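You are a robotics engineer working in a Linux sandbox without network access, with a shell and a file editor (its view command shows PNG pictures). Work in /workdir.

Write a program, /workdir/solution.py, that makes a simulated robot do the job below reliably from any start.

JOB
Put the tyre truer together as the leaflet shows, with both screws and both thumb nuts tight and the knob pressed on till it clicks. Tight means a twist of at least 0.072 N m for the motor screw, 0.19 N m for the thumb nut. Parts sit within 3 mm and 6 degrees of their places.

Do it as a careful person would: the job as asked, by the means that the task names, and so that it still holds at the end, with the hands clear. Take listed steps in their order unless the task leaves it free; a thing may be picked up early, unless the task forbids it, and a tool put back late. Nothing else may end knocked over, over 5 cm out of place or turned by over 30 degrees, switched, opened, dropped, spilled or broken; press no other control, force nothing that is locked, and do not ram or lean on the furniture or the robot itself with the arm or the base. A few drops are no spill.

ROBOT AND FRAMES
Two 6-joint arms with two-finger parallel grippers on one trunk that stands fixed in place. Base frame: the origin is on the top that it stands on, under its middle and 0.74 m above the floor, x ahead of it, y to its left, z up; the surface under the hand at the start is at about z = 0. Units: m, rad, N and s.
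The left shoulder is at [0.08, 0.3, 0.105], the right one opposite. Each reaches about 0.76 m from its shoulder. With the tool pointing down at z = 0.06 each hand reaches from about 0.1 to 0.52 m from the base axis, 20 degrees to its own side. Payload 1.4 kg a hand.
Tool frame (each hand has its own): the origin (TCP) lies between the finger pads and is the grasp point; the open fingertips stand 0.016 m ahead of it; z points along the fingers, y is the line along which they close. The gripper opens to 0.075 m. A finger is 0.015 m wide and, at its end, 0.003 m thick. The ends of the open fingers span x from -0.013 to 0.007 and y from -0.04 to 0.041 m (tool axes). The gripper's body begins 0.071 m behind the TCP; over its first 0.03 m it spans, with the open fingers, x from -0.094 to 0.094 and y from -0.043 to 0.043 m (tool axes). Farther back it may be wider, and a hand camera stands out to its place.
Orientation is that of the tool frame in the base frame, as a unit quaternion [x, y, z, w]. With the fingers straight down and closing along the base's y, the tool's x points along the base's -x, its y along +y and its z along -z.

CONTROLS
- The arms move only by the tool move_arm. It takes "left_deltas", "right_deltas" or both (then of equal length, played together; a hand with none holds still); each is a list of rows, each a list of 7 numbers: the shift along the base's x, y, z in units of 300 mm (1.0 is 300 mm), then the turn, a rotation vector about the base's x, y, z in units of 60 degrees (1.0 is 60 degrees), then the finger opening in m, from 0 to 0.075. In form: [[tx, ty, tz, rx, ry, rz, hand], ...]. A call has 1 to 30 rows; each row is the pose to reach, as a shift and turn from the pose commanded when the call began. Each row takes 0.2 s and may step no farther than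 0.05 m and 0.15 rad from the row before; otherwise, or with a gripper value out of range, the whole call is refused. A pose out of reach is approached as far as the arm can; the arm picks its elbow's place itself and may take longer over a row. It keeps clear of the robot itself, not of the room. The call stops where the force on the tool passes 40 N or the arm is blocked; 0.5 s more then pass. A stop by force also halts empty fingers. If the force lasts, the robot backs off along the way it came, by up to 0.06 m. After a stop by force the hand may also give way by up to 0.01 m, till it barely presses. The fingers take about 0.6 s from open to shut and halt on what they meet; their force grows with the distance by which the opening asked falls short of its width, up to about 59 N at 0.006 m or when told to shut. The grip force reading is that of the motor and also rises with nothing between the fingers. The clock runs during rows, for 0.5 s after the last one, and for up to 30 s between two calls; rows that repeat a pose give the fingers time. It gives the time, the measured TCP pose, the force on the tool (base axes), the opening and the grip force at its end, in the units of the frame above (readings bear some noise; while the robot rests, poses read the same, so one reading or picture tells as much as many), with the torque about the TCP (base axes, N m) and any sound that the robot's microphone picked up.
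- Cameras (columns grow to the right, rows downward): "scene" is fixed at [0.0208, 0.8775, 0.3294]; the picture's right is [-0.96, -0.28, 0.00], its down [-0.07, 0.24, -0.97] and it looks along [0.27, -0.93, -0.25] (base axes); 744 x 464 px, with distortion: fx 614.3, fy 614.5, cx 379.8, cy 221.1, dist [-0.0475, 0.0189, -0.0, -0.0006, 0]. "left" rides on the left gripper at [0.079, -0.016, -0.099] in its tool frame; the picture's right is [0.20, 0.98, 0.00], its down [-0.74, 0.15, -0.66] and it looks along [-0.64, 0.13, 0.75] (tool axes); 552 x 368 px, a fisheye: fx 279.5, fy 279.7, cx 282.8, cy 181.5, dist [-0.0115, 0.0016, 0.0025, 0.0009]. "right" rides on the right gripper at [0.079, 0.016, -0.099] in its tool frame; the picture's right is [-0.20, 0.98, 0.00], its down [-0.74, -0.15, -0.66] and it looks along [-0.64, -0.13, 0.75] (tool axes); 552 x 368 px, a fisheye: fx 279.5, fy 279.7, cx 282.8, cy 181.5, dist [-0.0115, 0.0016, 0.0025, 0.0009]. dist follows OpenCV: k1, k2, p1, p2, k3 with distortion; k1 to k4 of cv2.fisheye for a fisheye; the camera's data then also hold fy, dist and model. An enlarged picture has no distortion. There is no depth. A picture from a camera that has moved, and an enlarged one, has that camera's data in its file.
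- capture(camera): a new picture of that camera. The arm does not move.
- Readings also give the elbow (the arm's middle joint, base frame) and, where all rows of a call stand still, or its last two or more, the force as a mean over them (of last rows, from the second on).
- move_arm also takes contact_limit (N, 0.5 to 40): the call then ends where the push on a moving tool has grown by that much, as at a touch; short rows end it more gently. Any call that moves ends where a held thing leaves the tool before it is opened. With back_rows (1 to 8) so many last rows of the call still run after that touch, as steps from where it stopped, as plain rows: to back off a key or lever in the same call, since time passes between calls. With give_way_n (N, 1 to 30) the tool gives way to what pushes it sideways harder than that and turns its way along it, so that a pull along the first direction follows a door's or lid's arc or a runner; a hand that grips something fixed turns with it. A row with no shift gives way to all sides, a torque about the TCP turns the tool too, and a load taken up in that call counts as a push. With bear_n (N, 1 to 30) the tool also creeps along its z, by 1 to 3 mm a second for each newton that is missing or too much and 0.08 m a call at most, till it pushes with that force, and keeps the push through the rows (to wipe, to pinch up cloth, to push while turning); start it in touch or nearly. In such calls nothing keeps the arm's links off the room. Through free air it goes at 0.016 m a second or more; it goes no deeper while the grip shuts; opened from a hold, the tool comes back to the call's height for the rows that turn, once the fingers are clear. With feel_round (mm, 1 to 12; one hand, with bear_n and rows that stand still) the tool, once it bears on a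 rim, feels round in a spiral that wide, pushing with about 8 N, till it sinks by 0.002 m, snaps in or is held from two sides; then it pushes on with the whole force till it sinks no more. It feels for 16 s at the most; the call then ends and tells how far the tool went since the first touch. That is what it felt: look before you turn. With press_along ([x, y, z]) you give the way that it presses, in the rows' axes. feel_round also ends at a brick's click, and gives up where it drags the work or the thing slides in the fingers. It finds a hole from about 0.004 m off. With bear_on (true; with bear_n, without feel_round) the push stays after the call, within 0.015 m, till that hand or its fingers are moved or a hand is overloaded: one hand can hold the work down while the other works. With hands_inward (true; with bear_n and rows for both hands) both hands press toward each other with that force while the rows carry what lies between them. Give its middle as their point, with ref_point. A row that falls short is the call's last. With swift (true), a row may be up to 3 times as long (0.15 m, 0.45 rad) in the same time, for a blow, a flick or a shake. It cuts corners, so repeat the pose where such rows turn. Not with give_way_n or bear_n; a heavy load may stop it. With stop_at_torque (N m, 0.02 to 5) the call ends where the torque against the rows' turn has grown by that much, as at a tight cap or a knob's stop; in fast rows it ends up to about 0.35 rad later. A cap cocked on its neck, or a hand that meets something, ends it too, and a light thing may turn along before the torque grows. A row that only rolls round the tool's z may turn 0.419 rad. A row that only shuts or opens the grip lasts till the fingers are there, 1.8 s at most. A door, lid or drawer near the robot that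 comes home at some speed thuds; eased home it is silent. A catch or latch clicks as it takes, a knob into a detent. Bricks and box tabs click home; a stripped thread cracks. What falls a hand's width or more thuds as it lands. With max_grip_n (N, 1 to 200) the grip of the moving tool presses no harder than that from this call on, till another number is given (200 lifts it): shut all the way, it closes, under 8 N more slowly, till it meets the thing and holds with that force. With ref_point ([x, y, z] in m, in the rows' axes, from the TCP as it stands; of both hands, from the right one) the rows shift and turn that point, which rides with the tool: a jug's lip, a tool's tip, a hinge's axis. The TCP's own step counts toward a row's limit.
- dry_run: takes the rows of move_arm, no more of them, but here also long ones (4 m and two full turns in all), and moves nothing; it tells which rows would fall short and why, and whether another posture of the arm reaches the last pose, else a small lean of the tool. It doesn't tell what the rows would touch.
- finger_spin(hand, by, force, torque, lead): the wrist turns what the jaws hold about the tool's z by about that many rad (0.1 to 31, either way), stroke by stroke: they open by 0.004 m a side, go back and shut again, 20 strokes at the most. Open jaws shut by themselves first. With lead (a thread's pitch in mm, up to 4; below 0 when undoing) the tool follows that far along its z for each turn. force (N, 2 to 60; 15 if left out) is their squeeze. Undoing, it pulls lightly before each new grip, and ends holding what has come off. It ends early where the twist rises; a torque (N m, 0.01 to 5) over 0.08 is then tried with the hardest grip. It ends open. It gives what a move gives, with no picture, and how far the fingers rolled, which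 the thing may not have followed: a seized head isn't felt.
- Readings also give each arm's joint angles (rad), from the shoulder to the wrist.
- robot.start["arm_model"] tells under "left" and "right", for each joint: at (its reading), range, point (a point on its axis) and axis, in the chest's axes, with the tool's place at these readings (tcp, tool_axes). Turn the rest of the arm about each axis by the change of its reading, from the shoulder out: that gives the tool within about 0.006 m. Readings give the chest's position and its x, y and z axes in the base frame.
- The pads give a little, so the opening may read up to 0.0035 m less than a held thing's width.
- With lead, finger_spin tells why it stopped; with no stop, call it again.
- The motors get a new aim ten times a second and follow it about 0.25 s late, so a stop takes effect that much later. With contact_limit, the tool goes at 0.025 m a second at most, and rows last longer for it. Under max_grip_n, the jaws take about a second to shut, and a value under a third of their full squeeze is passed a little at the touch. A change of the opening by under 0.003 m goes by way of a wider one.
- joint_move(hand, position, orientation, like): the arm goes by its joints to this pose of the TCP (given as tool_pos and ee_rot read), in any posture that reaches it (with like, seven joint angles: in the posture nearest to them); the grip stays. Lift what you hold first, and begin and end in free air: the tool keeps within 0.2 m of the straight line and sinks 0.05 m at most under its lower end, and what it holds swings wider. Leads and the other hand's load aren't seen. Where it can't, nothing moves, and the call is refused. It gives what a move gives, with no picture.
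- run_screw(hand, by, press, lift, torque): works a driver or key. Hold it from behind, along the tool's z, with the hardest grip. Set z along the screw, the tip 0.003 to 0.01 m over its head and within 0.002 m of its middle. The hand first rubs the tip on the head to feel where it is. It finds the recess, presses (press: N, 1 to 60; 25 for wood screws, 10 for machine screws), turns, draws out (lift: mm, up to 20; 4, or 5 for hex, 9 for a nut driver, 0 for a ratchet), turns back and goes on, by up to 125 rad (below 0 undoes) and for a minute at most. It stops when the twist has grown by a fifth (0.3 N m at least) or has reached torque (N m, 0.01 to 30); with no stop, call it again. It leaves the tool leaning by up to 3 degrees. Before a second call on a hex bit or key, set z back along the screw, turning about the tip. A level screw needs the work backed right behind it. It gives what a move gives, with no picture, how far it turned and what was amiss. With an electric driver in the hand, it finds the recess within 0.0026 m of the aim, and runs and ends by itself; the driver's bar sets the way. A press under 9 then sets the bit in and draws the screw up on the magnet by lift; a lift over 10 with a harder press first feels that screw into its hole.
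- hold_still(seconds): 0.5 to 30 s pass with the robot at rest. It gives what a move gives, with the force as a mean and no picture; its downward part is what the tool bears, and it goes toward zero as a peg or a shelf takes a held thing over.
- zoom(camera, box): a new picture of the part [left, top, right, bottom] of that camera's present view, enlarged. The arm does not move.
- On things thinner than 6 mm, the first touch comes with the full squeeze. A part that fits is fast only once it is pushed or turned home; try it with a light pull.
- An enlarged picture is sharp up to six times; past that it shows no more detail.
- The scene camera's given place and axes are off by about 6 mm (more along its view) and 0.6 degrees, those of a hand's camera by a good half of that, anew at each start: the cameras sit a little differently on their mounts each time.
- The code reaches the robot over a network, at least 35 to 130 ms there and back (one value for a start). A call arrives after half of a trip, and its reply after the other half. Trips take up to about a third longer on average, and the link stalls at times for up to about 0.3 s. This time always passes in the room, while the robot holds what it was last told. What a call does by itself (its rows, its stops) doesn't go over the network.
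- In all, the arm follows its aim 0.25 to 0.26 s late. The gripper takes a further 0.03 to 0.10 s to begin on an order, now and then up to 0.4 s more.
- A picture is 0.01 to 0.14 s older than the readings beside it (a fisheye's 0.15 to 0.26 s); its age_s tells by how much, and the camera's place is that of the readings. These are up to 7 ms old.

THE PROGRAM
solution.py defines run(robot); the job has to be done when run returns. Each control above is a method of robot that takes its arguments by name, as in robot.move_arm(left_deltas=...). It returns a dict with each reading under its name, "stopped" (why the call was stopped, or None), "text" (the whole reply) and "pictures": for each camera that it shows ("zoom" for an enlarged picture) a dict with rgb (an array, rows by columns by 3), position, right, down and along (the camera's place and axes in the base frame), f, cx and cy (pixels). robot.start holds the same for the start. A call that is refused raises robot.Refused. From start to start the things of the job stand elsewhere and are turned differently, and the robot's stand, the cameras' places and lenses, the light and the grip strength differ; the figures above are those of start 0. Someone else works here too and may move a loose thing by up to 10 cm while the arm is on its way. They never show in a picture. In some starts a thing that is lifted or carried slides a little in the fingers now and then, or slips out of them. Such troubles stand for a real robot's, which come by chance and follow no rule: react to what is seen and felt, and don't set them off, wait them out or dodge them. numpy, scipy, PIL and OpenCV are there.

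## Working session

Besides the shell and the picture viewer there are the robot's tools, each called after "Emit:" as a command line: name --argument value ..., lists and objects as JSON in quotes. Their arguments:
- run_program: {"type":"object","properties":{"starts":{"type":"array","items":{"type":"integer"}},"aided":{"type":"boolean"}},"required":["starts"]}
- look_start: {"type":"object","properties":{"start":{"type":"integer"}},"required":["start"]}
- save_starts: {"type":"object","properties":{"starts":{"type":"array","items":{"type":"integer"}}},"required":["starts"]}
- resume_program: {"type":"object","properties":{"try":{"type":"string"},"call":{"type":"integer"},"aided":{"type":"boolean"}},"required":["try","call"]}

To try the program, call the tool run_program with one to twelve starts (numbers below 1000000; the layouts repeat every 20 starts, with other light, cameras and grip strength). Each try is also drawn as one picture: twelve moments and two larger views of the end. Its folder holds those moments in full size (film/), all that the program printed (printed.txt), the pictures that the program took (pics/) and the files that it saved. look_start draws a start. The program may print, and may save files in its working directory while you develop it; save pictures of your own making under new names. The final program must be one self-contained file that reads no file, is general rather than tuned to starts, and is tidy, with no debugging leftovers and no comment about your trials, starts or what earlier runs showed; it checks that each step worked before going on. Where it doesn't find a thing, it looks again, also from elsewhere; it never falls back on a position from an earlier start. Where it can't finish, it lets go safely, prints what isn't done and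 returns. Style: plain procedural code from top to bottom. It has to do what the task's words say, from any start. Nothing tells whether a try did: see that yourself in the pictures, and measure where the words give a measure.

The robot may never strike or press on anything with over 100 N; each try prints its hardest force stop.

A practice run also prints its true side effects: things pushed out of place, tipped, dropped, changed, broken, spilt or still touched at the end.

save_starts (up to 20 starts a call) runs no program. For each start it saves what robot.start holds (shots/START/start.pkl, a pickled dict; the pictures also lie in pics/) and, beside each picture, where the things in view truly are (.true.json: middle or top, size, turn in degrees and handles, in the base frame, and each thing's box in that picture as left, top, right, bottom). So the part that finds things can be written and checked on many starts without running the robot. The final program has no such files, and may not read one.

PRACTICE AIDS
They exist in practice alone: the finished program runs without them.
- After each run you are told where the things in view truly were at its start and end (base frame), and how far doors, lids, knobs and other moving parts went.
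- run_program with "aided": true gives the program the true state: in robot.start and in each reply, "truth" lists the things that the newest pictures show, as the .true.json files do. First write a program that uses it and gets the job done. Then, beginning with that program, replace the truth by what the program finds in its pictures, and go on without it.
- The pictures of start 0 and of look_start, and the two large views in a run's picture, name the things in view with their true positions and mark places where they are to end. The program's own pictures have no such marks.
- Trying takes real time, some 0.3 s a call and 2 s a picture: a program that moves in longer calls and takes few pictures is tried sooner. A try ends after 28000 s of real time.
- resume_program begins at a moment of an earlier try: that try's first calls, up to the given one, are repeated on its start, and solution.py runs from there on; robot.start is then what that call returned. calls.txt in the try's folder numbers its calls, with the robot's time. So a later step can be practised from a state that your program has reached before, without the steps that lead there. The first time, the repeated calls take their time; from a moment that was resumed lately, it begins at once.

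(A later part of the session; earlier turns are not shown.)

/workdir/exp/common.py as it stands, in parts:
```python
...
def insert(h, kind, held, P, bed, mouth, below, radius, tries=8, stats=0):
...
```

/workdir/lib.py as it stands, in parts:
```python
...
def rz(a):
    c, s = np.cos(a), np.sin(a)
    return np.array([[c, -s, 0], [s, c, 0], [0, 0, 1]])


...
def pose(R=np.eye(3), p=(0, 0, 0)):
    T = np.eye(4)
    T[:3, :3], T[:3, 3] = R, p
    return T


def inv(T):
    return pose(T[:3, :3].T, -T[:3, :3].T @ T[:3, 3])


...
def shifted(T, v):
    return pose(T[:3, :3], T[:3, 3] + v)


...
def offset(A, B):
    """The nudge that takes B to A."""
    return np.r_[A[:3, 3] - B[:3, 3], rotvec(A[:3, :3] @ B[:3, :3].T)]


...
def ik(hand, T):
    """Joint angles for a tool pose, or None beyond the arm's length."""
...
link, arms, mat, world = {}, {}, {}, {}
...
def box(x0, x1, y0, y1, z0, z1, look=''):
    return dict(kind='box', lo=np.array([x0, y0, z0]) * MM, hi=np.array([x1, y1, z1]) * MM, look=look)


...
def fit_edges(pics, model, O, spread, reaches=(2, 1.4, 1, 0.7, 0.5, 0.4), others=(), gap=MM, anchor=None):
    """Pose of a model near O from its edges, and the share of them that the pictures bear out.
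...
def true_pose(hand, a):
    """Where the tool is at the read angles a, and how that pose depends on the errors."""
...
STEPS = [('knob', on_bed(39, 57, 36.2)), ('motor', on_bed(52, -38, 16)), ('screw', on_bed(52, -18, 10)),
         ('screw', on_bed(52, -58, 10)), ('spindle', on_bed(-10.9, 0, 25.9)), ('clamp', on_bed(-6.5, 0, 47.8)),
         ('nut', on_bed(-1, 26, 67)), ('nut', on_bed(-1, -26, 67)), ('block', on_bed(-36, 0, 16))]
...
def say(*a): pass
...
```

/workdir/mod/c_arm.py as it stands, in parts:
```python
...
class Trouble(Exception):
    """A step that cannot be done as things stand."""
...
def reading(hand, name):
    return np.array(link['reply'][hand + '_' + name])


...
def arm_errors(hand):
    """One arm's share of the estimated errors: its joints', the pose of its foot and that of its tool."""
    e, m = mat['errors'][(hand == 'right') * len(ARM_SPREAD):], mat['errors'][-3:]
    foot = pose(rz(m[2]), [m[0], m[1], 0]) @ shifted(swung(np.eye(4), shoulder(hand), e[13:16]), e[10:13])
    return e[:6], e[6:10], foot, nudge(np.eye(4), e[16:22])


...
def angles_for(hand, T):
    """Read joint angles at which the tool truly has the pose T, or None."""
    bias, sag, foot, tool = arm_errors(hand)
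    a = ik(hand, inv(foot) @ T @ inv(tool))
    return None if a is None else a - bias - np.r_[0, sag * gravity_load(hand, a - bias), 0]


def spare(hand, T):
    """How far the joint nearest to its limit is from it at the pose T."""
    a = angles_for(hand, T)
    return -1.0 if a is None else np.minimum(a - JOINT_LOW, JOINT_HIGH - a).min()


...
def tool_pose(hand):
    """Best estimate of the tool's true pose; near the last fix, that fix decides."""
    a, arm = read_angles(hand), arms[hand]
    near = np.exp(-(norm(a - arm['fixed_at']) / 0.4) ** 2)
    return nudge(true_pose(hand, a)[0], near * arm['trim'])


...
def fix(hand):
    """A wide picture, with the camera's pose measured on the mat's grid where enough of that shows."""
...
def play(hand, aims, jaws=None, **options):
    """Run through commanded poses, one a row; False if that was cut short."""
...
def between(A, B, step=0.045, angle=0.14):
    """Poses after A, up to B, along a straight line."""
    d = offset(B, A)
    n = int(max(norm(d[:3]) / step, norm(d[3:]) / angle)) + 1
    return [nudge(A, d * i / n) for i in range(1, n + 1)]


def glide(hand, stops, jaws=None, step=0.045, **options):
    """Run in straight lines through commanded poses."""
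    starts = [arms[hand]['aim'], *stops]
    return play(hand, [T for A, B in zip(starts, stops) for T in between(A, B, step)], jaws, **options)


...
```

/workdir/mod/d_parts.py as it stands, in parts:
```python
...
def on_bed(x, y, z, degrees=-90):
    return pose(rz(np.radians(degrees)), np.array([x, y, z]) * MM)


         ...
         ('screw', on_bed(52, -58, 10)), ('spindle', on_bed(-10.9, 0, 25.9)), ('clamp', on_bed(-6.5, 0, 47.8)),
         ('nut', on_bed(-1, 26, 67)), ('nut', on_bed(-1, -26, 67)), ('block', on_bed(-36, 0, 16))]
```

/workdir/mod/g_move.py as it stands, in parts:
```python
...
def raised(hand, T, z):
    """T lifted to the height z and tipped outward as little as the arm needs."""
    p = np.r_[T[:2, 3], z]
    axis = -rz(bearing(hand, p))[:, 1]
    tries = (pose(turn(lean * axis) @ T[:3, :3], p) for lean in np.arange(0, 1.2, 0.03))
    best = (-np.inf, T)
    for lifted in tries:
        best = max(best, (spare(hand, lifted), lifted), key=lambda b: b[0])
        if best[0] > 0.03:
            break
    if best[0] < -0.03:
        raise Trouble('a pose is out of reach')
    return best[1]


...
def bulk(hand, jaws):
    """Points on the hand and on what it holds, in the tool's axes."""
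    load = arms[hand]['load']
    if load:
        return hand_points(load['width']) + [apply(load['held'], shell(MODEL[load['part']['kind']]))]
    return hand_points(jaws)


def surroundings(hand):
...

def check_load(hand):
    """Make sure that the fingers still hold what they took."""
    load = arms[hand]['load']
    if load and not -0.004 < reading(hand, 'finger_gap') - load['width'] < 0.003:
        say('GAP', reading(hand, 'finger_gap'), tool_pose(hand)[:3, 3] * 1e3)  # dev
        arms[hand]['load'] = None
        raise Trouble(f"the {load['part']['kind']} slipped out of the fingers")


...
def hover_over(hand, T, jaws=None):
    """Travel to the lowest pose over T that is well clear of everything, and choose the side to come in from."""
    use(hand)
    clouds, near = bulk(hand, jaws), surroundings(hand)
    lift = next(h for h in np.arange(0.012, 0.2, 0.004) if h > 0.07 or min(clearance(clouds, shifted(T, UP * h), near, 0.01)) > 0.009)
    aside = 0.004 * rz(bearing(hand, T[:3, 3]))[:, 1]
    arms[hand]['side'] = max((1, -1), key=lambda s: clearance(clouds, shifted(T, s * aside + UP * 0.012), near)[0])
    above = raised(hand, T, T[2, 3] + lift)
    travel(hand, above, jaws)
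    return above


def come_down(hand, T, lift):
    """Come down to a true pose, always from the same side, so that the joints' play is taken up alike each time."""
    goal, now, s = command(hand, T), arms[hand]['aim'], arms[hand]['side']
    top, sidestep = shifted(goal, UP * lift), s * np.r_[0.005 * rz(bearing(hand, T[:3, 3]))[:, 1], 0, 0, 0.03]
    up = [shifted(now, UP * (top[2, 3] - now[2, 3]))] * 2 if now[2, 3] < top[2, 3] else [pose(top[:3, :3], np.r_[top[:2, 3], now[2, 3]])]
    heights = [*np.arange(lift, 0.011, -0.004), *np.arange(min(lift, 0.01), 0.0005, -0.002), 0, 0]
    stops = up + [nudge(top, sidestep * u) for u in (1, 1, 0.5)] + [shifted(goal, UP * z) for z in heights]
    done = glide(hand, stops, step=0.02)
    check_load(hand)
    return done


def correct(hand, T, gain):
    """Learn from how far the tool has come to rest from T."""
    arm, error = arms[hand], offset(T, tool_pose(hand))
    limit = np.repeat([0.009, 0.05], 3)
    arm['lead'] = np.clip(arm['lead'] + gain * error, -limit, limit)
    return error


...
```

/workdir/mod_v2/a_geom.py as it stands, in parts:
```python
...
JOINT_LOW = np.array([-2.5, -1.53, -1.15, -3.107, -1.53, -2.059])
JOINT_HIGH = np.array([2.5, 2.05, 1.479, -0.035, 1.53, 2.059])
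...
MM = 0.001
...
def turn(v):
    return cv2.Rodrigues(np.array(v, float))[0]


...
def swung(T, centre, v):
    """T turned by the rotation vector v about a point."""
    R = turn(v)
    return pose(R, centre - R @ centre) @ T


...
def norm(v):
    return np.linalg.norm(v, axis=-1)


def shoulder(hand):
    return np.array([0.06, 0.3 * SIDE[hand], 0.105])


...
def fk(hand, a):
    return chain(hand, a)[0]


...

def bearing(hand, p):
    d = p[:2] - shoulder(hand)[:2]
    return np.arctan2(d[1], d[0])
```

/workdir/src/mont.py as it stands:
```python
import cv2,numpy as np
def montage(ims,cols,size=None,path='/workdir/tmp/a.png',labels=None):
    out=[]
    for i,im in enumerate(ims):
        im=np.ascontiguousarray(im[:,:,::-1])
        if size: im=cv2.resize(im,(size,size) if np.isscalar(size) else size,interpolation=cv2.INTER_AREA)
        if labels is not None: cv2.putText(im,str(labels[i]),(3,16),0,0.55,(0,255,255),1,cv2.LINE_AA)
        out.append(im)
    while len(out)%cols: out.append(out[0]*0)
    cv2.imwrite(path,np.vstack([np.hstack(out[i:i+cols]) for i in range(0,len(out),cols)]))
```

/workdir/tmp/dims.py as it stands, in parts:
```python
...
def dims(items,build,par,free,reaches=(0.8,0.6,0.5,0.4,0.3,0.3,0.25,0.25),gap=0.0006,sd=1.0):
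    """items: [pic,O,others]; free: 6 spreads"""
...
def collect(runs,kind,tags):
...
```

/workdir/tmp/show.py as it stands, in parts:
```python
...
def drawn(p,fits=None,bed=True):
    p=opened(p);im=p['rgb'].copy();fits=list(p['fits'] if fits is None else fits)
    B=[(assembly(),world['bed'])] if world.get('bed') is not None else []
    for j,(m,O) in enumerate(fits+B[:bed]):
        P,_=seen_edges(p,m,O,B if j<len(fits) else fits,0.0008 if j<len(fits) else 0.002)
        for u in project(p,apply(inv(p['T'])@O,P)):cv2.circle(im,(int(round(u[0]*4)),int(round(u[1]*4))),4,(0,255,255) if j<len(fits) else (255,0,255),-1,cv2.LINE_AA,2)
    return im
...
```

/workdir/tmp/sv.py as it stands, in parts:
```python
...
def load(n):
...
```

```bash
cd /workdir/tmp; python - <<'E'
import sys,pickle,json;sys.path.insert(0,'/workdir')
from lib import *
np.set_printoptions(precision=3, suppress=True, linewidth=200)
D={(24,'right'):[(0,.202,-.1,-.068),(0,.398,-.297,-.086),(0,.401,-.499,-.093),(0,.597,-.499,-.107),(0,.602,-.702,-.117),(0,.602,-.903,-.14),(0,.794,-.99,-.187),(0,.799,-.805,-.149),(0,.913,-.911,-.18),(0,.939,-.988,-.208)],
(27,'right'):[(0,.798,-.988,-.089),(0,.901,-.897,-.079),(0,.946,-.995,-.094),(0,.942,-1.124,-.124)],
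(27,'left'):[(-.62,.702,-.705,-.119),(-.62,.956,-.969,-.176)]}
for (n,h),L in D.items():
    s=pickle.load(open(f'/workdir/runs/033_start{n}/step2.pkl','rb'))
    arms.update(s['arms']);mat.update(s['mat']);world.update(s['world'])
    T=json.load(open(f'/workdir/shots/{n-20}/pics/000_scene.true.json'))['things']
    b=[t for t in T if t['name']=='truer work board'][0]
    M=pose(p=[*(world['board'][:2,3]-b['centre'][:2]),0])
    out=[]
    for d in np.arange(-0.018,0.016,0.001):
      for dz in (0,-0.004,0.004):
        r=[ik(h,shifted(inv(M)@true_pose(h,np.r_[a,0,0])[0],rz(a[0])@[d,0,dz])) for a in L]
        if all(x is not None for x in r):
            v=np.array([x[3] for x in r]);out.append((v.std(),d,dz,v))
    for o in sorted(out,key=lambda o:o[0])[:4]:print(n,h,np.round(o[:3],4),o[3])
E
cat /workdir/src/kin.py | head -60
```

```text
24 right [ 0.01  -0.009  0.   ] [ 0.001 -0.008 -0.01  -0.017 -0.018 -0.024 -0.025 -0.03  -0.033 -0.018]
24 right [ 0.011 -0.007 -0.004] [-0.013 -0.021 -0.025 -0.028 -0.032 -0.047 -0.047 -0.04  -0.04  -0.023]
24 right [ 0.012 -0.011  0.004] [ 0.016  0.006  0.006 -0.005 -0.003  0.     0.001 -0.019 -0.026 -0.011]
24 right [ 0.015 -0.008 -0.004] [-0.014 -0.023 -0.028 -0.031 -0.036 -0.053 -0.062 -0.048 -0.053 -0.051]
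27 right [ 0.003 -0.009  0.004] [-0.015 -0.016 -0.024 -0.016]
27 right [ 0.004 -0.007  0.   ] [-0.032 -0.025 -0.032 -0.037]
27 right [ 0.008 -0.005 -0.004] [-0.048 -0.033 -0.04  -0.054]
27 right [ 0.009 -0.01   0.004] [-0.025 -0.024 -0.035 -0.045]
27 left [ 0.    -0.006  0.   ] [-0.025 -0.025]
27 left [ 0.003 -0.005 -0.004] [-0.041 -0.047]
27 left [ 0.003 -0.004 -0.004] [-0.036 -0.03 ]
27 left [ 0.004 -0.008  0.004] [-0.013 -0.02 ]
import numpy as np
from scipy.spatial.transform import Rotation as Rot
np.set_printoptions(precision=4,suppress=True,linewidth=200)
SIDE={'left':1.0,'right':-1.0}
LOW=np.array([-2.5,-1.53,0.035-np.pi/2,-1.536-np.pi/2,-1.53,-2.059])
HIGH=np.array([2.5,2.05,3.05-np.pi/2,1.536-np.pi/2,1.53,2.059])
FLIP=np.diag([-1.0,1.0,-1.0])
def rx(a):
    c,s=np.cos(a),np.sin(a);return np.array([[1,0,0],[0,c,-s],[0,s,c]])
def ry(a):
    c,s=np.cos(a),np.sin(a);return np.array([[c,0,s],[0,1,0],[-s,0,c]])
def rz(a):
    c,s=np.cos(a),np.sin(a);return np.array([[c,-s,0],[s,c,0],[0,0,1]])
def pose(R=np.eye(3),p=(0,0,0)):
    T=np.eye(4);T[:3,:3]=R;T[:3,3]=p;return T
def inv(T):
    return pose(T[:3,:3].T,-T[:3,:3].T@T[:3,3])
def rotvec(R): return Rot.from_matrix(R).as_rotvec()
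def turn(v): return Rot.from_rotvec(v).as_matrix()
def angles(hand,reply):
    q=reply[hand+'_joint angles'];s=SIDE[hand]
    return np.array([-s*q[0],q[1],q[3]-np.pi/2,q[4]-np.pi/2,s*(q[5]-np.pi/2),s*q[6]])
def chain(hand,a):
    R0=rz(a[0]);p0=np.array([0.06,0.3*SIDE[hand],0.105]);p1=p0+R0[:,0]*0.02
    R1=R0@ry(a[1]);p2=p1+R1[:,2]*0.264
    R2=R1@ry(a[2]);p3=p2+R2@[0.245,0,0.06]
    R3=R2@ry(a[3]);p4=p3-R3[:,2]*0.074
    R5=R3@rx(a[4])@rz(a[5])
    T=pose(R5@FLIP,p4+R5@[-0.044,0,-0.1665])
    return T,np.array([p0,p1,p2,p3,p4,p4]),np.array([R0[:,2],R0[:,1],R0[:,1],R0[:,1],R3[:,0],R5[:,2]])
def fk(hand,a): return chain(hand,a)[0]
def jac(hand,a):
    T,P,A=chain(hand,a)
    return np.vstack([np.cross(A,T[:3,3]-P).T,A.T])
def ik(hand,T):
    R5=T[:3,:3]@FLIP
    w=T[:3,3]-R5@[-0.044,0,-0.1665]-[0.06,0.3*SIDE[hand],0.105]
    a0=np.arctan2(w[1],w[0]);M=rz(-a0)@R5
    pitch=np.arctan2(M[0,2],M[2,2]);a4=-np.arcsin(np.clip(M[1,2],-1,1));a5=np.arctan2(M[1,0],M[1,1])
    r=np.hypot(w[0],w[1])-0.02+0.074*np.sin(pitch);z=w[2]+0.074*np.cos(pitch)
    l1,l2=0.264,np.hypot(0.245,0.06)
    c=(r*r+z*z-l1*l1-l2*l2)/(2*l1*l2)
    if abs(c)>1: return None
    bend=np.arccos(c)
    a1=np.arctan2(r,z)-np.arctan2(l2*np.sin(bend),l1+l2*c);a2=bend-np.arctan2(0.245,0.06)
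    return np.array([a0,a1,a2,pitch-a1-a2,a4,a5])
def read_pose(hand,r):
    return pose(Rot.from_quat(r[hand+'_ee_rot']).as_matrix(),r[hand+'_tool_pos'])
def cam_pose(p):
    R=np.array([p['right'],p['down'],p['along']]).T
    u,_,v=np.linalg.svd(R)
    return pose(u@v,p['position'])
def down(p,yaw=0.0,lean=0.0,toward=0.0):
    return pose(rz(toward)@ry(-lean)@rz(yaw-toward)@FLIP,p)
```

```bash
cd /workdir; for d in runs/031* runs/032* runs/033*; do echo "== $(basename $d) $(grep -c PLAN $d/log.txt) plans"; grep -E "TROUBLE|GAP|HEARD thud" $d/log.txt | cut -c1-110 | grep -v "block is not on"; done
```

```text
== 031_start0 6 plans
== 031_start1 5 plans
== 031_start3 6 plans
== 031_start4 5 plans
== 032_start2 7 plans
462 GAP 0.0 [ 210.26 -289.16  113.97]
462 TROUBLE the clamp slipped out of the fingers
1069 TROUBLE the nut did not get tight
== 032_start5 3 plans
319 TROUBLE the spindle lies otherwise than planned for
== 032_start6 6 plans
988 TROUBLE the nut did not get tight
== 032_start7 7 plans
161 TROUBLE the knob is not where it was
1115 TROUBLE the nut did not get tight
== 032_start8 7 plans
322 TROUBLE the spindle is not where it was
1071 TROUBLE the nut did not get tight
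== 032_start9 7 plans
1030 TROUBLE the nut did not get tight
== 033_start20 12 plans
431 GAP 0.0 [407.44 238.64 142.16]
431 TROUBLE the motor slipped out of the fingers
3207 TROUBLE no block was found
3476 TROUBLE no block was found
== 033_start21 11 plans
3044 TROUBLE no block was found
3312 TROUBLE no block was found
== 033_start22 10 plans
3599 TROUBLE no block was found
3816 TROUBLE no block was found
== 033_start23 9 plans
2994 TROUBLE no block was found
3230 TROUBLE no block was found
== 033_start24 5 plans
537 TROUBLE the screw is not where it was
1477 TROUBLE no screw was found
1784 TROUBLE no screw was found
2095 TROUBLE no screw was found
== 033_start25 5 plans
1618 TROUBLE the spindle is not on its pins
1924 TROUBLE no spindle was found
2198 TROUBLE no spindle was found
== 033_start26 10 plans
1818 TROUBLE the nut is not where it was
2020 TROUBLE the nut is not on its pins
2539 TROUBLE the nut would not go in
== 033_start27 3 plans
669 TROUBLE a pose is out of reach
== 033_start28 12 plans
178 TROUBLE the knob is not where it was
3110 TROUBLE no block was found
3382 TROUBLE no block was found
== 033_start29 11 plans
3165 TROUBLE no block was found
3461 TROUBLE no block was found
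== 033_start30 11 plans
259 TROUBLE the motor is not where it was
436 GAP 0.0 [411.   335.48 139.42]
436 TROUBLE the motor slipped out of the fingers
3204 TROUBLE no block was found
3477 TROUBLE no block was found
== 033_start31 12 plans
3256 TROUBLE no block was found
3526 TROUBLE no block was found
```

```bash
cd /workdir; python - <<'E'
import glob,re,numpy as np
for d in sorted(glob.glob('runs/033*'))+sorted(glob.glob('runs/032*')):
    kind=None;first=None;out=[]
    for l in open(d+'/log.txt'):
        m=re.search(r'gripped (\w+)',l)
        if m: kind=m.group(1);k=0
        m=re.search(r'in hand \[(.*)\] ([\d.]+)',l)
        if m:
            k+=1;v=np.array(m.group(1).split(),float)
            if k==2 and (np.abs(v[:3]).max()>0.8 or np.abs(v[3:]).max()>25 or float(m.group(2))<0.55): out.append(f'{kind} {v.round(1).tolist()} {m.group(2)}')
    print(d[5:],out)
E
```

```text
033_start20 ['spindle [0.6, 0.1, 0.9, -9.2, 41.2, -3.0] 0.72', 'nut [1.3, 0.2, 0.6, -1.5, -0.2, 0.5] 0.75']
033_start21 []
033_start22 ['motor [-0.3, -0.1, 1.7, 1.9, -23.1, 0.1] 0.69', 'nut [0.4, 0.1, -0.0, 3.6, -33.6, 0.7] 0.78']
033_start23 ['nut [1.1, 0.1, -0.7, 2.7, 27.2, 0.9] 0.78']
033_start24 []
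033_start25 []
033_start26 []
033_start27 ['motor [-0.3, -0.0, 0.2, 2.6, -9.9, 1.9] 0.4']
033_start28 ['nut [-0.8, -0.2, 0.1, 4.7, -40.5, 2.9] 0.57']
033_start29 ['motor [2.9, -0.1, -0.0, 7.1, 72.6, 1.1] 0.39']
033_start30 []
033_start31 []
032_start2 []
032_start5 []
032_start6 []
032_start7 []
032_start8 []
032_start9 []
```

```bash
cd /workdir; cat tmp/dims.py; cat src/dimfit.py | head -50; grep -h PLAN runs/033*/log.txt | grep -v "stage False" | cut -c1-100; grep -h "over seat" runs/033*/log.txt | awk '{print $NF}' | sort -n | awk '{a[NR]=$1} END{print NR,a[1],a[int(NR*.02)],a[int(NR*.05)],a[int(NR*.1)],a[int(NR*.5)]}'
```

```text
import sys;sys.path.insert(0,'/workdir/tmp')
from show import *
import lib
def edges_all(pic,model,O,others,gap):
    eye=pic['T'][:3,3];parts=[outline(s,apply(inv(O),eye),gap) for s in model if s['look']!='vague']
    return np.vstack([q[0] for q in parts]),np.vstack([q[1] for q in parts])
def dims(items,build,par,free,reaches=(0.8,0.6,0.5,0.4,0.3,0.3,0.25,0.25),gap=0.0006,sd=1.0):
    """items: [pic,O,others]; free: 6 spreads"""
    names=list(par);p0=dict(par);par=dict(par);n=len(names)
    for reach in reaches:
        model=build(**par);pert=[build(**{**par,k:par[k]+1e-4}) for k in names];H=np.eye(n)/sd**2;g=-np.array([par[k]-p0[k] for k in names])/sd**2;sh=[]
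        for it in items:
            pic,O,others=it;arms.setdefault(pic['hand'],{})['mount']=pic['mount']
            O,s=fit_edges([pic],model,O,free,(reach,reach),others,gap);it[1]=O;sh.append(s)
            P,T=edges_all(pic,model,O,others,gap);eye=pic['T'][:3,3];M=inv(pic['T'])@O
            ok=inside(pic,project(pic,apply(M,P)),6)&~hidden(model,O,eye,apply(O,P),-0.2*MM)
            for other,at in [*others,(pic['fingers'],tool_of(pic))]:ok&=~hidden(other,at,eye,apply(O,P),0.6*MM)
            if ok.sum()<10:continue
            Q=apply(M,P[ok]);uv,nr=image_normals(pic,Q,T[ok]@M[:3,:3].T);sc=pic['f']/np.median(Q[:,2]);wd=max(reach*MM*sc,2)
            e,st=find_edges(pic,uv,nr,wd);J=np.zeros((ok.sum(),n+6))
            for j,m in enumerate(pert):
                Q2=edges_all(pic,m,O,others,gap)[0]
                if len(Q2)==len(P):J[:,j]=((project(pic,apply(M,Q2[ok]))-uv)*nr).sum(1)/1e-4
            for j in range(6):J[:,n+j]=((project(pic,apply(inv(pic['T'])@nudge(O,np.eye(6)[j]*1e-6),P[ok]))-uv)*nr).sum(1)/1e-6
            w=np.clip((st-0.02)/0.1,0,1)/(1+(e/(0.35*wd))**2)**2/(1+(0.25*MM*sc)**2)
            A=J.T@(J*w[:,None]);b=J.T@(w*e);A[n:,n:]+=np.diag(np.maximum(free,1e-7)**-2.0);K=A[:n,n:]@np.linalg.inv(A[n:,n:])
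            H+=A[:n,:n]-K@A[n:,:n];g+=b[:n]-K@b[n:]
        for k,x in zip(names,np.linalg.solve(H,g)):par[k]+=x
    print(' '.join(f'{k}={par[k]:.2f}({s:.2f})' for k,s in zip(names,np.sqrt(np.diag(np.linalg.inv(H))))),'share',np.round(sh,2));return par
def collect(runs,kind,tags):
    out=[];sig=lambda m:(len(m),m[0]['kind'],round(float(np.abs(corners(m[0])).max()),3))
    import glob
    for r in sorted(sum([glob.glob(f'/workdir/runs/{x}*') for x in runs],[])):
        for p in pics_of(r.split('/')[-1])[1]:
            if p['fits'] and p['tag'] in tags and sig(p['fits'][0][0])[1:]==sig(MODEL[kind])[1:]:
                q=opened(p);out.append([q,p['fits'][0][1],[(assembly(),world['bed'])] if world.get('bed') is not None else []])
    return out
from edge import *
from mont import *
import pickle
def dimfit(pics,build,par,O,fixed=(),reaches=(14,10,7,5,4,3,3,2.5,2.5),cam_sig=(0.0003,0.001),free=(0,1,5),skip=('x',),gap=0.0015):
    names=[k for k in par if k not in fixed];par=dict(par)
    keys=sorted({tuple(p['T'].ravel()) for p in pics});ci=[keys.index(tuple(p['T'].ravel())) for p in pics]
    cd=np.zeros((len(keys),6));n=len(names);par0=dict(par)
    for reach in reaches:
        N=n+6+6*len(keys);H=np.zeros((N,N));g=np.zeros(N);E=[]
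        model=build(**par);pert=[build(**{**par,k:par[k]+1e-3}) for k in names]
        for p,c in zip(pics,ci):
            C=nudge(p['T'],cd[c]);M=inv(C)@O;eye=inv(M)[:3,3]
            P,Tn,F,idx=all_edges(model,eye,gap)
            Pc=apply(M,P);uv,nr=image_normals(p,Pc,Tn@M[:3,:3].T)
            ok=F&~hidden(model,eye,P)&(uv>5).all(1)&(uv<np.array(p['rgb'].shape[1::-1])-5).all(1)&np.array([model[i]['look'] not in skip for i in idx])
            if 'block' in p: ok&=sample(p['block'],uv[None])[0]==0
            if ok.sum()<5:continue
            uv,nr=uv[ok],nr[ok];e,st=find_edges(p,uv,nr,reach)
            Jm=np.zeros((ok.sum(),N))
            for j,m in enumerate(pert):
                Q=all_edges(m,eye,gap)[0]
                if len(Q)==len(P):Jm[:,j]=((project(p,apply(M,Q[ok]))-uv)*nr).sum(1)/1e-3
            for j in range(6):
                d=np.eye(6)[j]*1e-6
                Jm[:,n+j]=((project(p,apply(inv(C)@nudge(O,d),P[ok]))-uv)*nr).sum(1)/1e-6
                Jm[:,n+6+6*c+j]=((project(p,apply(inv(nudge(C,d))@O,P[ok]))-uv)*nr).sum(1)/1e-6
            w=np.clip((st-0.02)/0.1,0,1)/(1+(e/(0.35*reach))**2)**2/1.5**2
            H+=Jm.T@(Jm*w[:,None]);g+=Jm.T@(w*e);E.append(e[st>0.05])
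        pr=np.r_[np.full(n,1/1.5**2),[1 if j in free else 1e14 for j in range(6)],np.tile(np.repeat(1/np.array(cam_sig)**2,3),len(keys))]
        cur=np.r_[[par[k]-par0[k] for k in names],np.zeros(6),cd.ravel()]
        d=np.linalg.solve(H+np.diag(pr),g-pr*cur)
        for k,x in zip(names,d):par[k]+=x
        O=nudge(O,d[n:n+6]);cd+=d[n+6:].reshape(-1,6)
    sd=np.sqrt(np.diag(np.linalg.inv(H+np.diag(pr))));E=np.concatenate(E)
    print(' '.join(f'{k}={par[k]:.2f}({s:.2f})' for k,s in zip(names,sd)))
    print('O',O[:3,3],np.degrees(rotvec(O[:3,:3])),'mad',np.median(abs(E)),'cams',(cd.std(0)*1000).round(2))
    return par,O,[nudge(p['T'],cd[c]) for p,c in zip(pics,ci)]
1960 PLAN nut right 0 0.0 0.4 stage [266.01  -0.27   6.  ] t 934.8
2855 PLAN block right 0 0.0 0.3 stage [272.5  -96.71   6.  ] t 1451.4
272 PLAN motor left 1 0.3 0.4 stage [355.09 119.59   6.  ] t 117.2
2662 PLAN block right 0 0.0 0.3 stage [ 273.78 -247.78    6.  ] t 1310.5
279 PLAN motor left 8 0.3 0.3 stage [268.98 364.89   6.  ] t 120.2
304 PLAN motor left 1 0.9 0.5 stage [282.59 -54.83   6.  ] t 135.5
284 PLAN motor left 7 0.1 1.0 stage [ 272.34 -160.93    6.  ] t 124.5
1713 PLAN clamp right 0 0.1 0.3 stage [ 271.62 -122.52    6.  ] t 848.8
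2740 PLAN block right 1 0.2 0.4 stage [ 262.81 -143.04    6.  ] t 1433.2
276 PLAN motor left 7 0.2 0.4 stage [360.04 132.64   6.  ] t 124.9
1814 PLAN clamp right 0 0.1 0.3 stage [ 271.85 -220.19    6.  ] t 804.3
1813 PLAN clamp right 0 0.0 0.4 stage [264.17 -56.82   6.  ] t 895.9
1944 PLAN nut right 0 0.1 0.4 stage [264.31   5.82   6.  ] t 965.4
2864 PLAN block right 7 0.5 0.3 stage [268.65 -86.9    6.  ] t 1508.4
605 0.22 0.5 0.72 0.76 0.94
```

```bash
cd /workdir/tmp; python - <<'E'
from dims import *
def build(hx,hy,h,p0,p1,y0,y1,z0,z1):
    return [box(-hx,hx,-hy,hy,0,h,'dark'),box(-p1,-p0,y0,y1,z0,z1,'orange'),box(p0,p1,y0,y1,z0,z1,'orange')]
par=dict(hx=54,hy=9.4,h=37.5,p0=30,p1=54,y0=-0.4,y1=13.7,z0=12,z1=38.3)
I=collect(['033_start2','033_start3'],'block',('look',));print(len(I))
I=I[::2]
par=dims(I,build,par,[0.003,0.003,0.0001,0.002,0.002,0.05],reaches=(1.5,1.2,1,0.8,0.6,0.5,0.4,0.3,0.3),gap=0.0015)
ims=[drawn(dict(it[0],fits=[(build(**par),it[1])]),bed=False) for it in I[:12:2]]
S=collect(['033_start2','033_start3'],'block',('seat',))
for it in S:
    p,O,others=it;seat=others[0][1]@STEPS[8][1];arms[p['hand']]['mount']=p['mount']
    O,s=fit_edges([p],build(**par),shifted(seat,[-0.001,0,0]),[0.002,0.002,0.0001,0.005,0.005,0.02],(1.5,1.2,1,0.7,0.5,0.4),others,0.0015);print(offset(O,seat)*1e3,round(s,2));it[1]=O
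ims+=[drawn(dict(it[0],fits=[(build(**par),it[1])]),bed=False) for it in S[:6]]
montage(ims,4,size=375)
E
```

```text
33
hx=53.93(0.08) hy=9.40(0.01) h=37.45(0.12) p0=30.04(0.05) p1=54.06(0.07) y0=-0.53(0.02) y1=13.71(0.02) z0=12.26(0.20) z1=38.32(0.12) share [0.84 0.82 0.92 0.84 0.91 0.92 0.71 0.84 0.76 0.8  0.92 0.73 0.85 0.88 0.86 0.8  0.82]
[-1.71  0.34  0.01  0.11  0.95  0.46] 0.89
[-1.74 -0.1  -0.01  0.8   0.25 -4.28] 0.9
[-2.05 -0.38 -0.02 -1.    0.94 -4.68] 0.79
[-1.81 -0.16 -0.01  1.21  0.26 -0.26] 0.89
[-1.86  0.4  -0.01 -0.08  3.42  1.81] 0.74
[-1.76 -0.22 -0.01 -0.86  1.49 -1.75] 0.86
[-1.75  0.29  0.01 -0.64  0.06 -3.38] 0.9
[-1.68  0.15 -0.01 -0.35  1.89  0.55] 0.86
```

View /workdir/tmp/a.png

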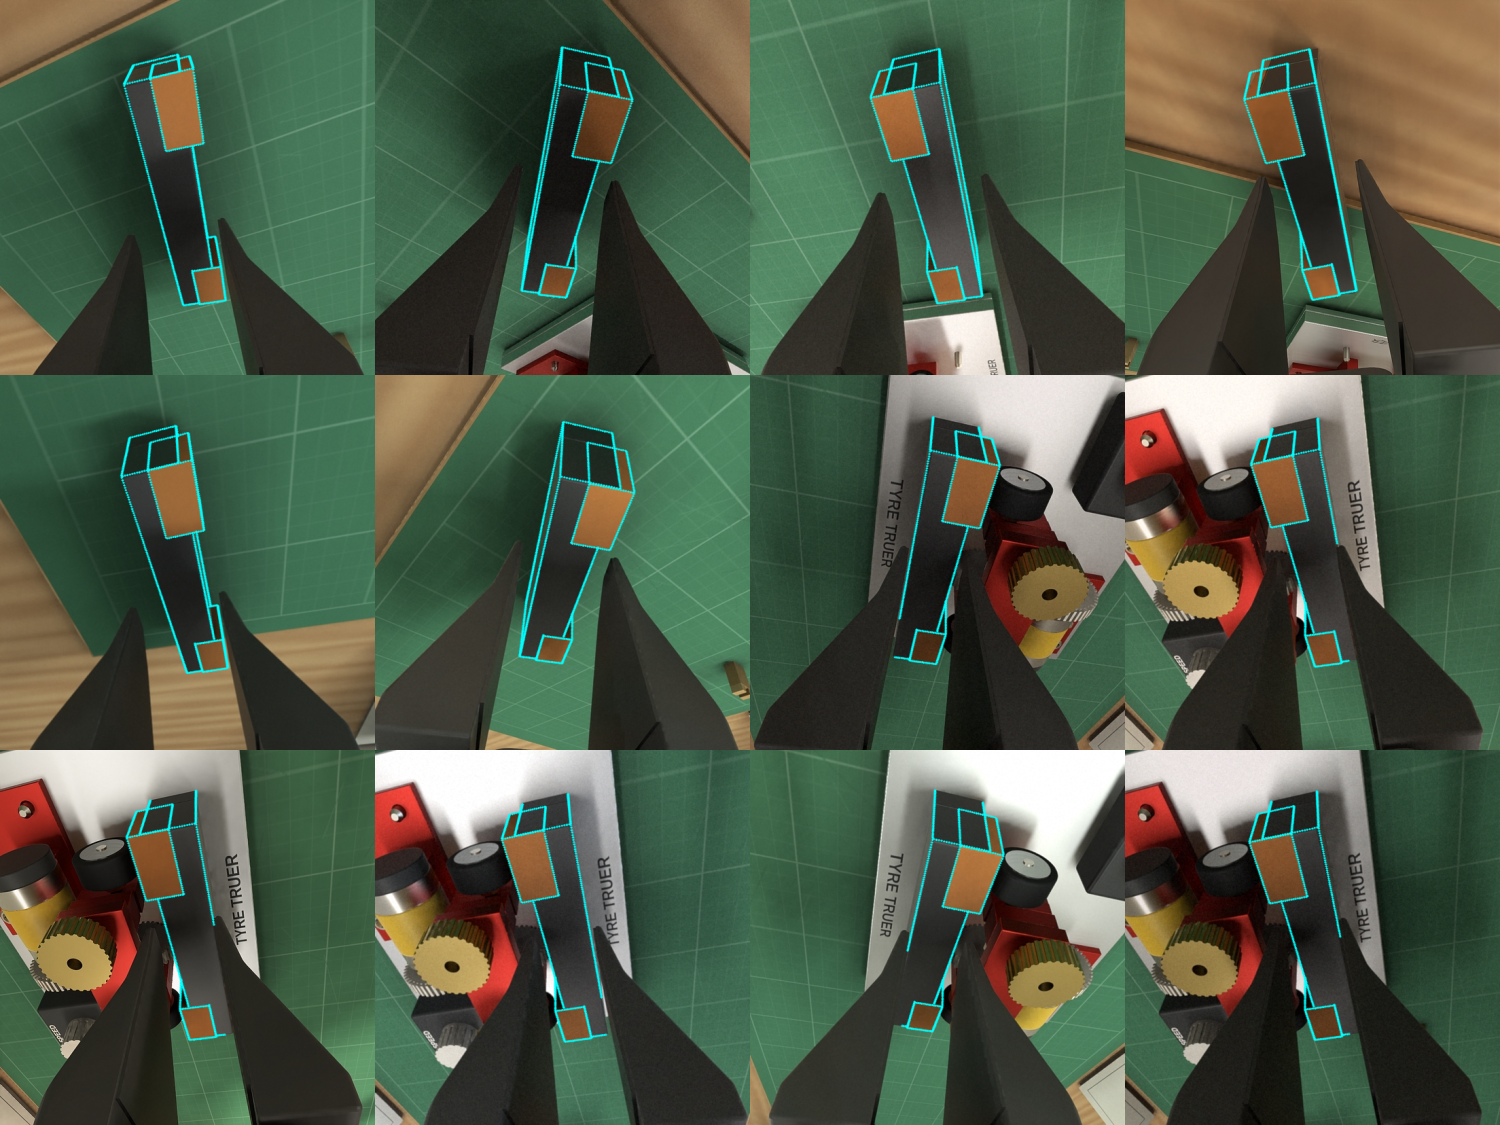

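```bash
cd /workdir; cp -r mod mod_v3
python - <<'E'
import re
def sub(path,a,b):
    s=open(path).read(); assert s.count(a)==1,(path,a,s.count(a)); open(path,'w').write(s.replace(a,b))
c='mod/c_arm.py'
sub(c,'''    """How far the joint nearest to its limit is from it at the pose T."""
    a = angles_for(hand, T)
    return -1.0 if a is None else np.minimum(a - JOINT_LOW, JOINT_HIGH - a).min()
''','''    """How far the joint nearest to its limit is from it at the pose T, as it reads and as it truly stands."""
    read = angles_for(hand, T)
    if read is None:
        return -1.0
    bent = fk(hand, read + arm_errors(hand)[0])
    true = ik(hand, shifted(bent, 0.7 * (fk(hand, read) - bent)[:3, 3]))
    return -1.0 if true is None else min(np.minimum(a - JOINT_LOW, JOINT_HIGH - a).min() for a in (read, true))
''')
sub(c,'''def glide(hand, stops, jaws=None, step=0.045, **options):
    """Run in straight lines through commanded poses."""
    starts = [arms[hand]['aim'], *stops]
    return play(hand, [T for A, B in zip(starts, stops) for T in between(A, B, step)], jaws, **options)
''','''def within_reach(hand, T):
    """A commanded pose, tipped outward if the wrist or the elbow could not take it as it is."""
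    for lean in np.arange(0, 0.3, 0.01):
        tipped = swung(T, T[:3, 3], -lean * sideways(hand, T))
        a = ik(hand, tipped)
        if a is not None and a[2] > JOINT_LOW[2] - 0.05 and a[3] < JOINT_HIGH[3]:
            return tipped
    return T


def glide(hand, stops, jaws=None, step=0.045, **options):
    """Run in straight lines through commanded poses."""
    stops = [arms[hand]['aim'], *[within_reach(hand, T) for T in stops]]
    return play(hand, [T for A, B in zip(stops, stops[1:]) for T in between(A, B, step)], jaws, **options)
''')
sub('mod/a_geom.py','''def bearing(hand, p):
    d = p[:2] - shoulder(hand)[:2]
    return np.arctan2(d[1], d[0])
''','''def outward(hand, T):
    """The level direction from the shoulder to a pose."""
    d = (T[:3, 3] - shoulder(hand)) * [1, 1, 0]
    return d / norm(d)


def sideways(hand, T):
    x, y, _ = outward(hand, T)
    return np.array([-y, x, 0])
''')
g='mod/g_move.py'
sub(g,'''    p = np.r_[T[:2, 3], z]
    axis = -rz(bearing(hand, p))[:, 1]
    tries = (pose(turn(lean * axis) @ T[:3, :3], p) for lean in np.arange(0, 1.2, 0.03))
''','''    tries = (pose(turn(-lean * sideways(hand, T)) @ T[:3, :3], [*T[:2, 3], z]) for lean in np.arange(0, 1.2, 0.03))
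''')
sub(g,"aside = 0.004 * rz(bearing(hand, T[:3, 3]))[:, 1]","aside = 0.004 * sideways(hand, T)")
sub(g,"np.r_[0.005 * rz(bearing(hand, T[:3, 3]))[:, 1], 0, 0, 0.03]","np.r_[0.005 * sideways(hand, T), 0, 0, 0.03]")
sub(g,'''    load = arms[hand]['load']
    if load and not -0.004 < reading(hand, 'finger_gap') - load['width'] < 0.003:
        say('GAP', reading(hand, 'finger_gap'), tool_pose(hand)[:3, 3] * 1e3)  # dev
        arms[hand]['load'] = None
        raise Trouble(f"the {load['part']['kind']} slipped out of the fingers")
''','''    load, gap = arms[hand]['load'], float(reading(hand, 'finger_gap'))
    if load and not holds(hand, load['width']):
        say('GAP', reading(hand, 'finger_gap'), tool_pose(hand)[:3, 3] * 1e3)  # dev
        arms[hand]['load'] = dict(load, width=gap + MM) if gap > 0.002 else None
        raise Trouble(f"the {load['part']['kind']} slipped in the fingers")
''')
sub(g,'''def check_load(hand):''','''def holds(hand, width):
    return -0.004 < reading(hand, 'finger_gap') - width < 0.003


def check_load(hand):''')
sub(g,'''    come_down(hand, T, lift)
    fix(hand)
    error = correct(hand, T, 0.85)
    say('    line up', error * 1e3)  # dev
    return error
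''','''    arrived = come_down(hand, T, lift)
    fix(hand)
    error = correct(hand, T, 0.85 * arrived)
    say('    line up', error * 1e3)  # dev
''')
sub('mod/d_parts.py',"on_bed(-36, 0, 16)","on_bed(-37.7, 0, 16)")
E
grep -n "bearing" mod/*.py
```

```text
mod/a_geom.py:123:    """Fingers down at p, then tipped by lean so that they point along the bearing toward."""
```

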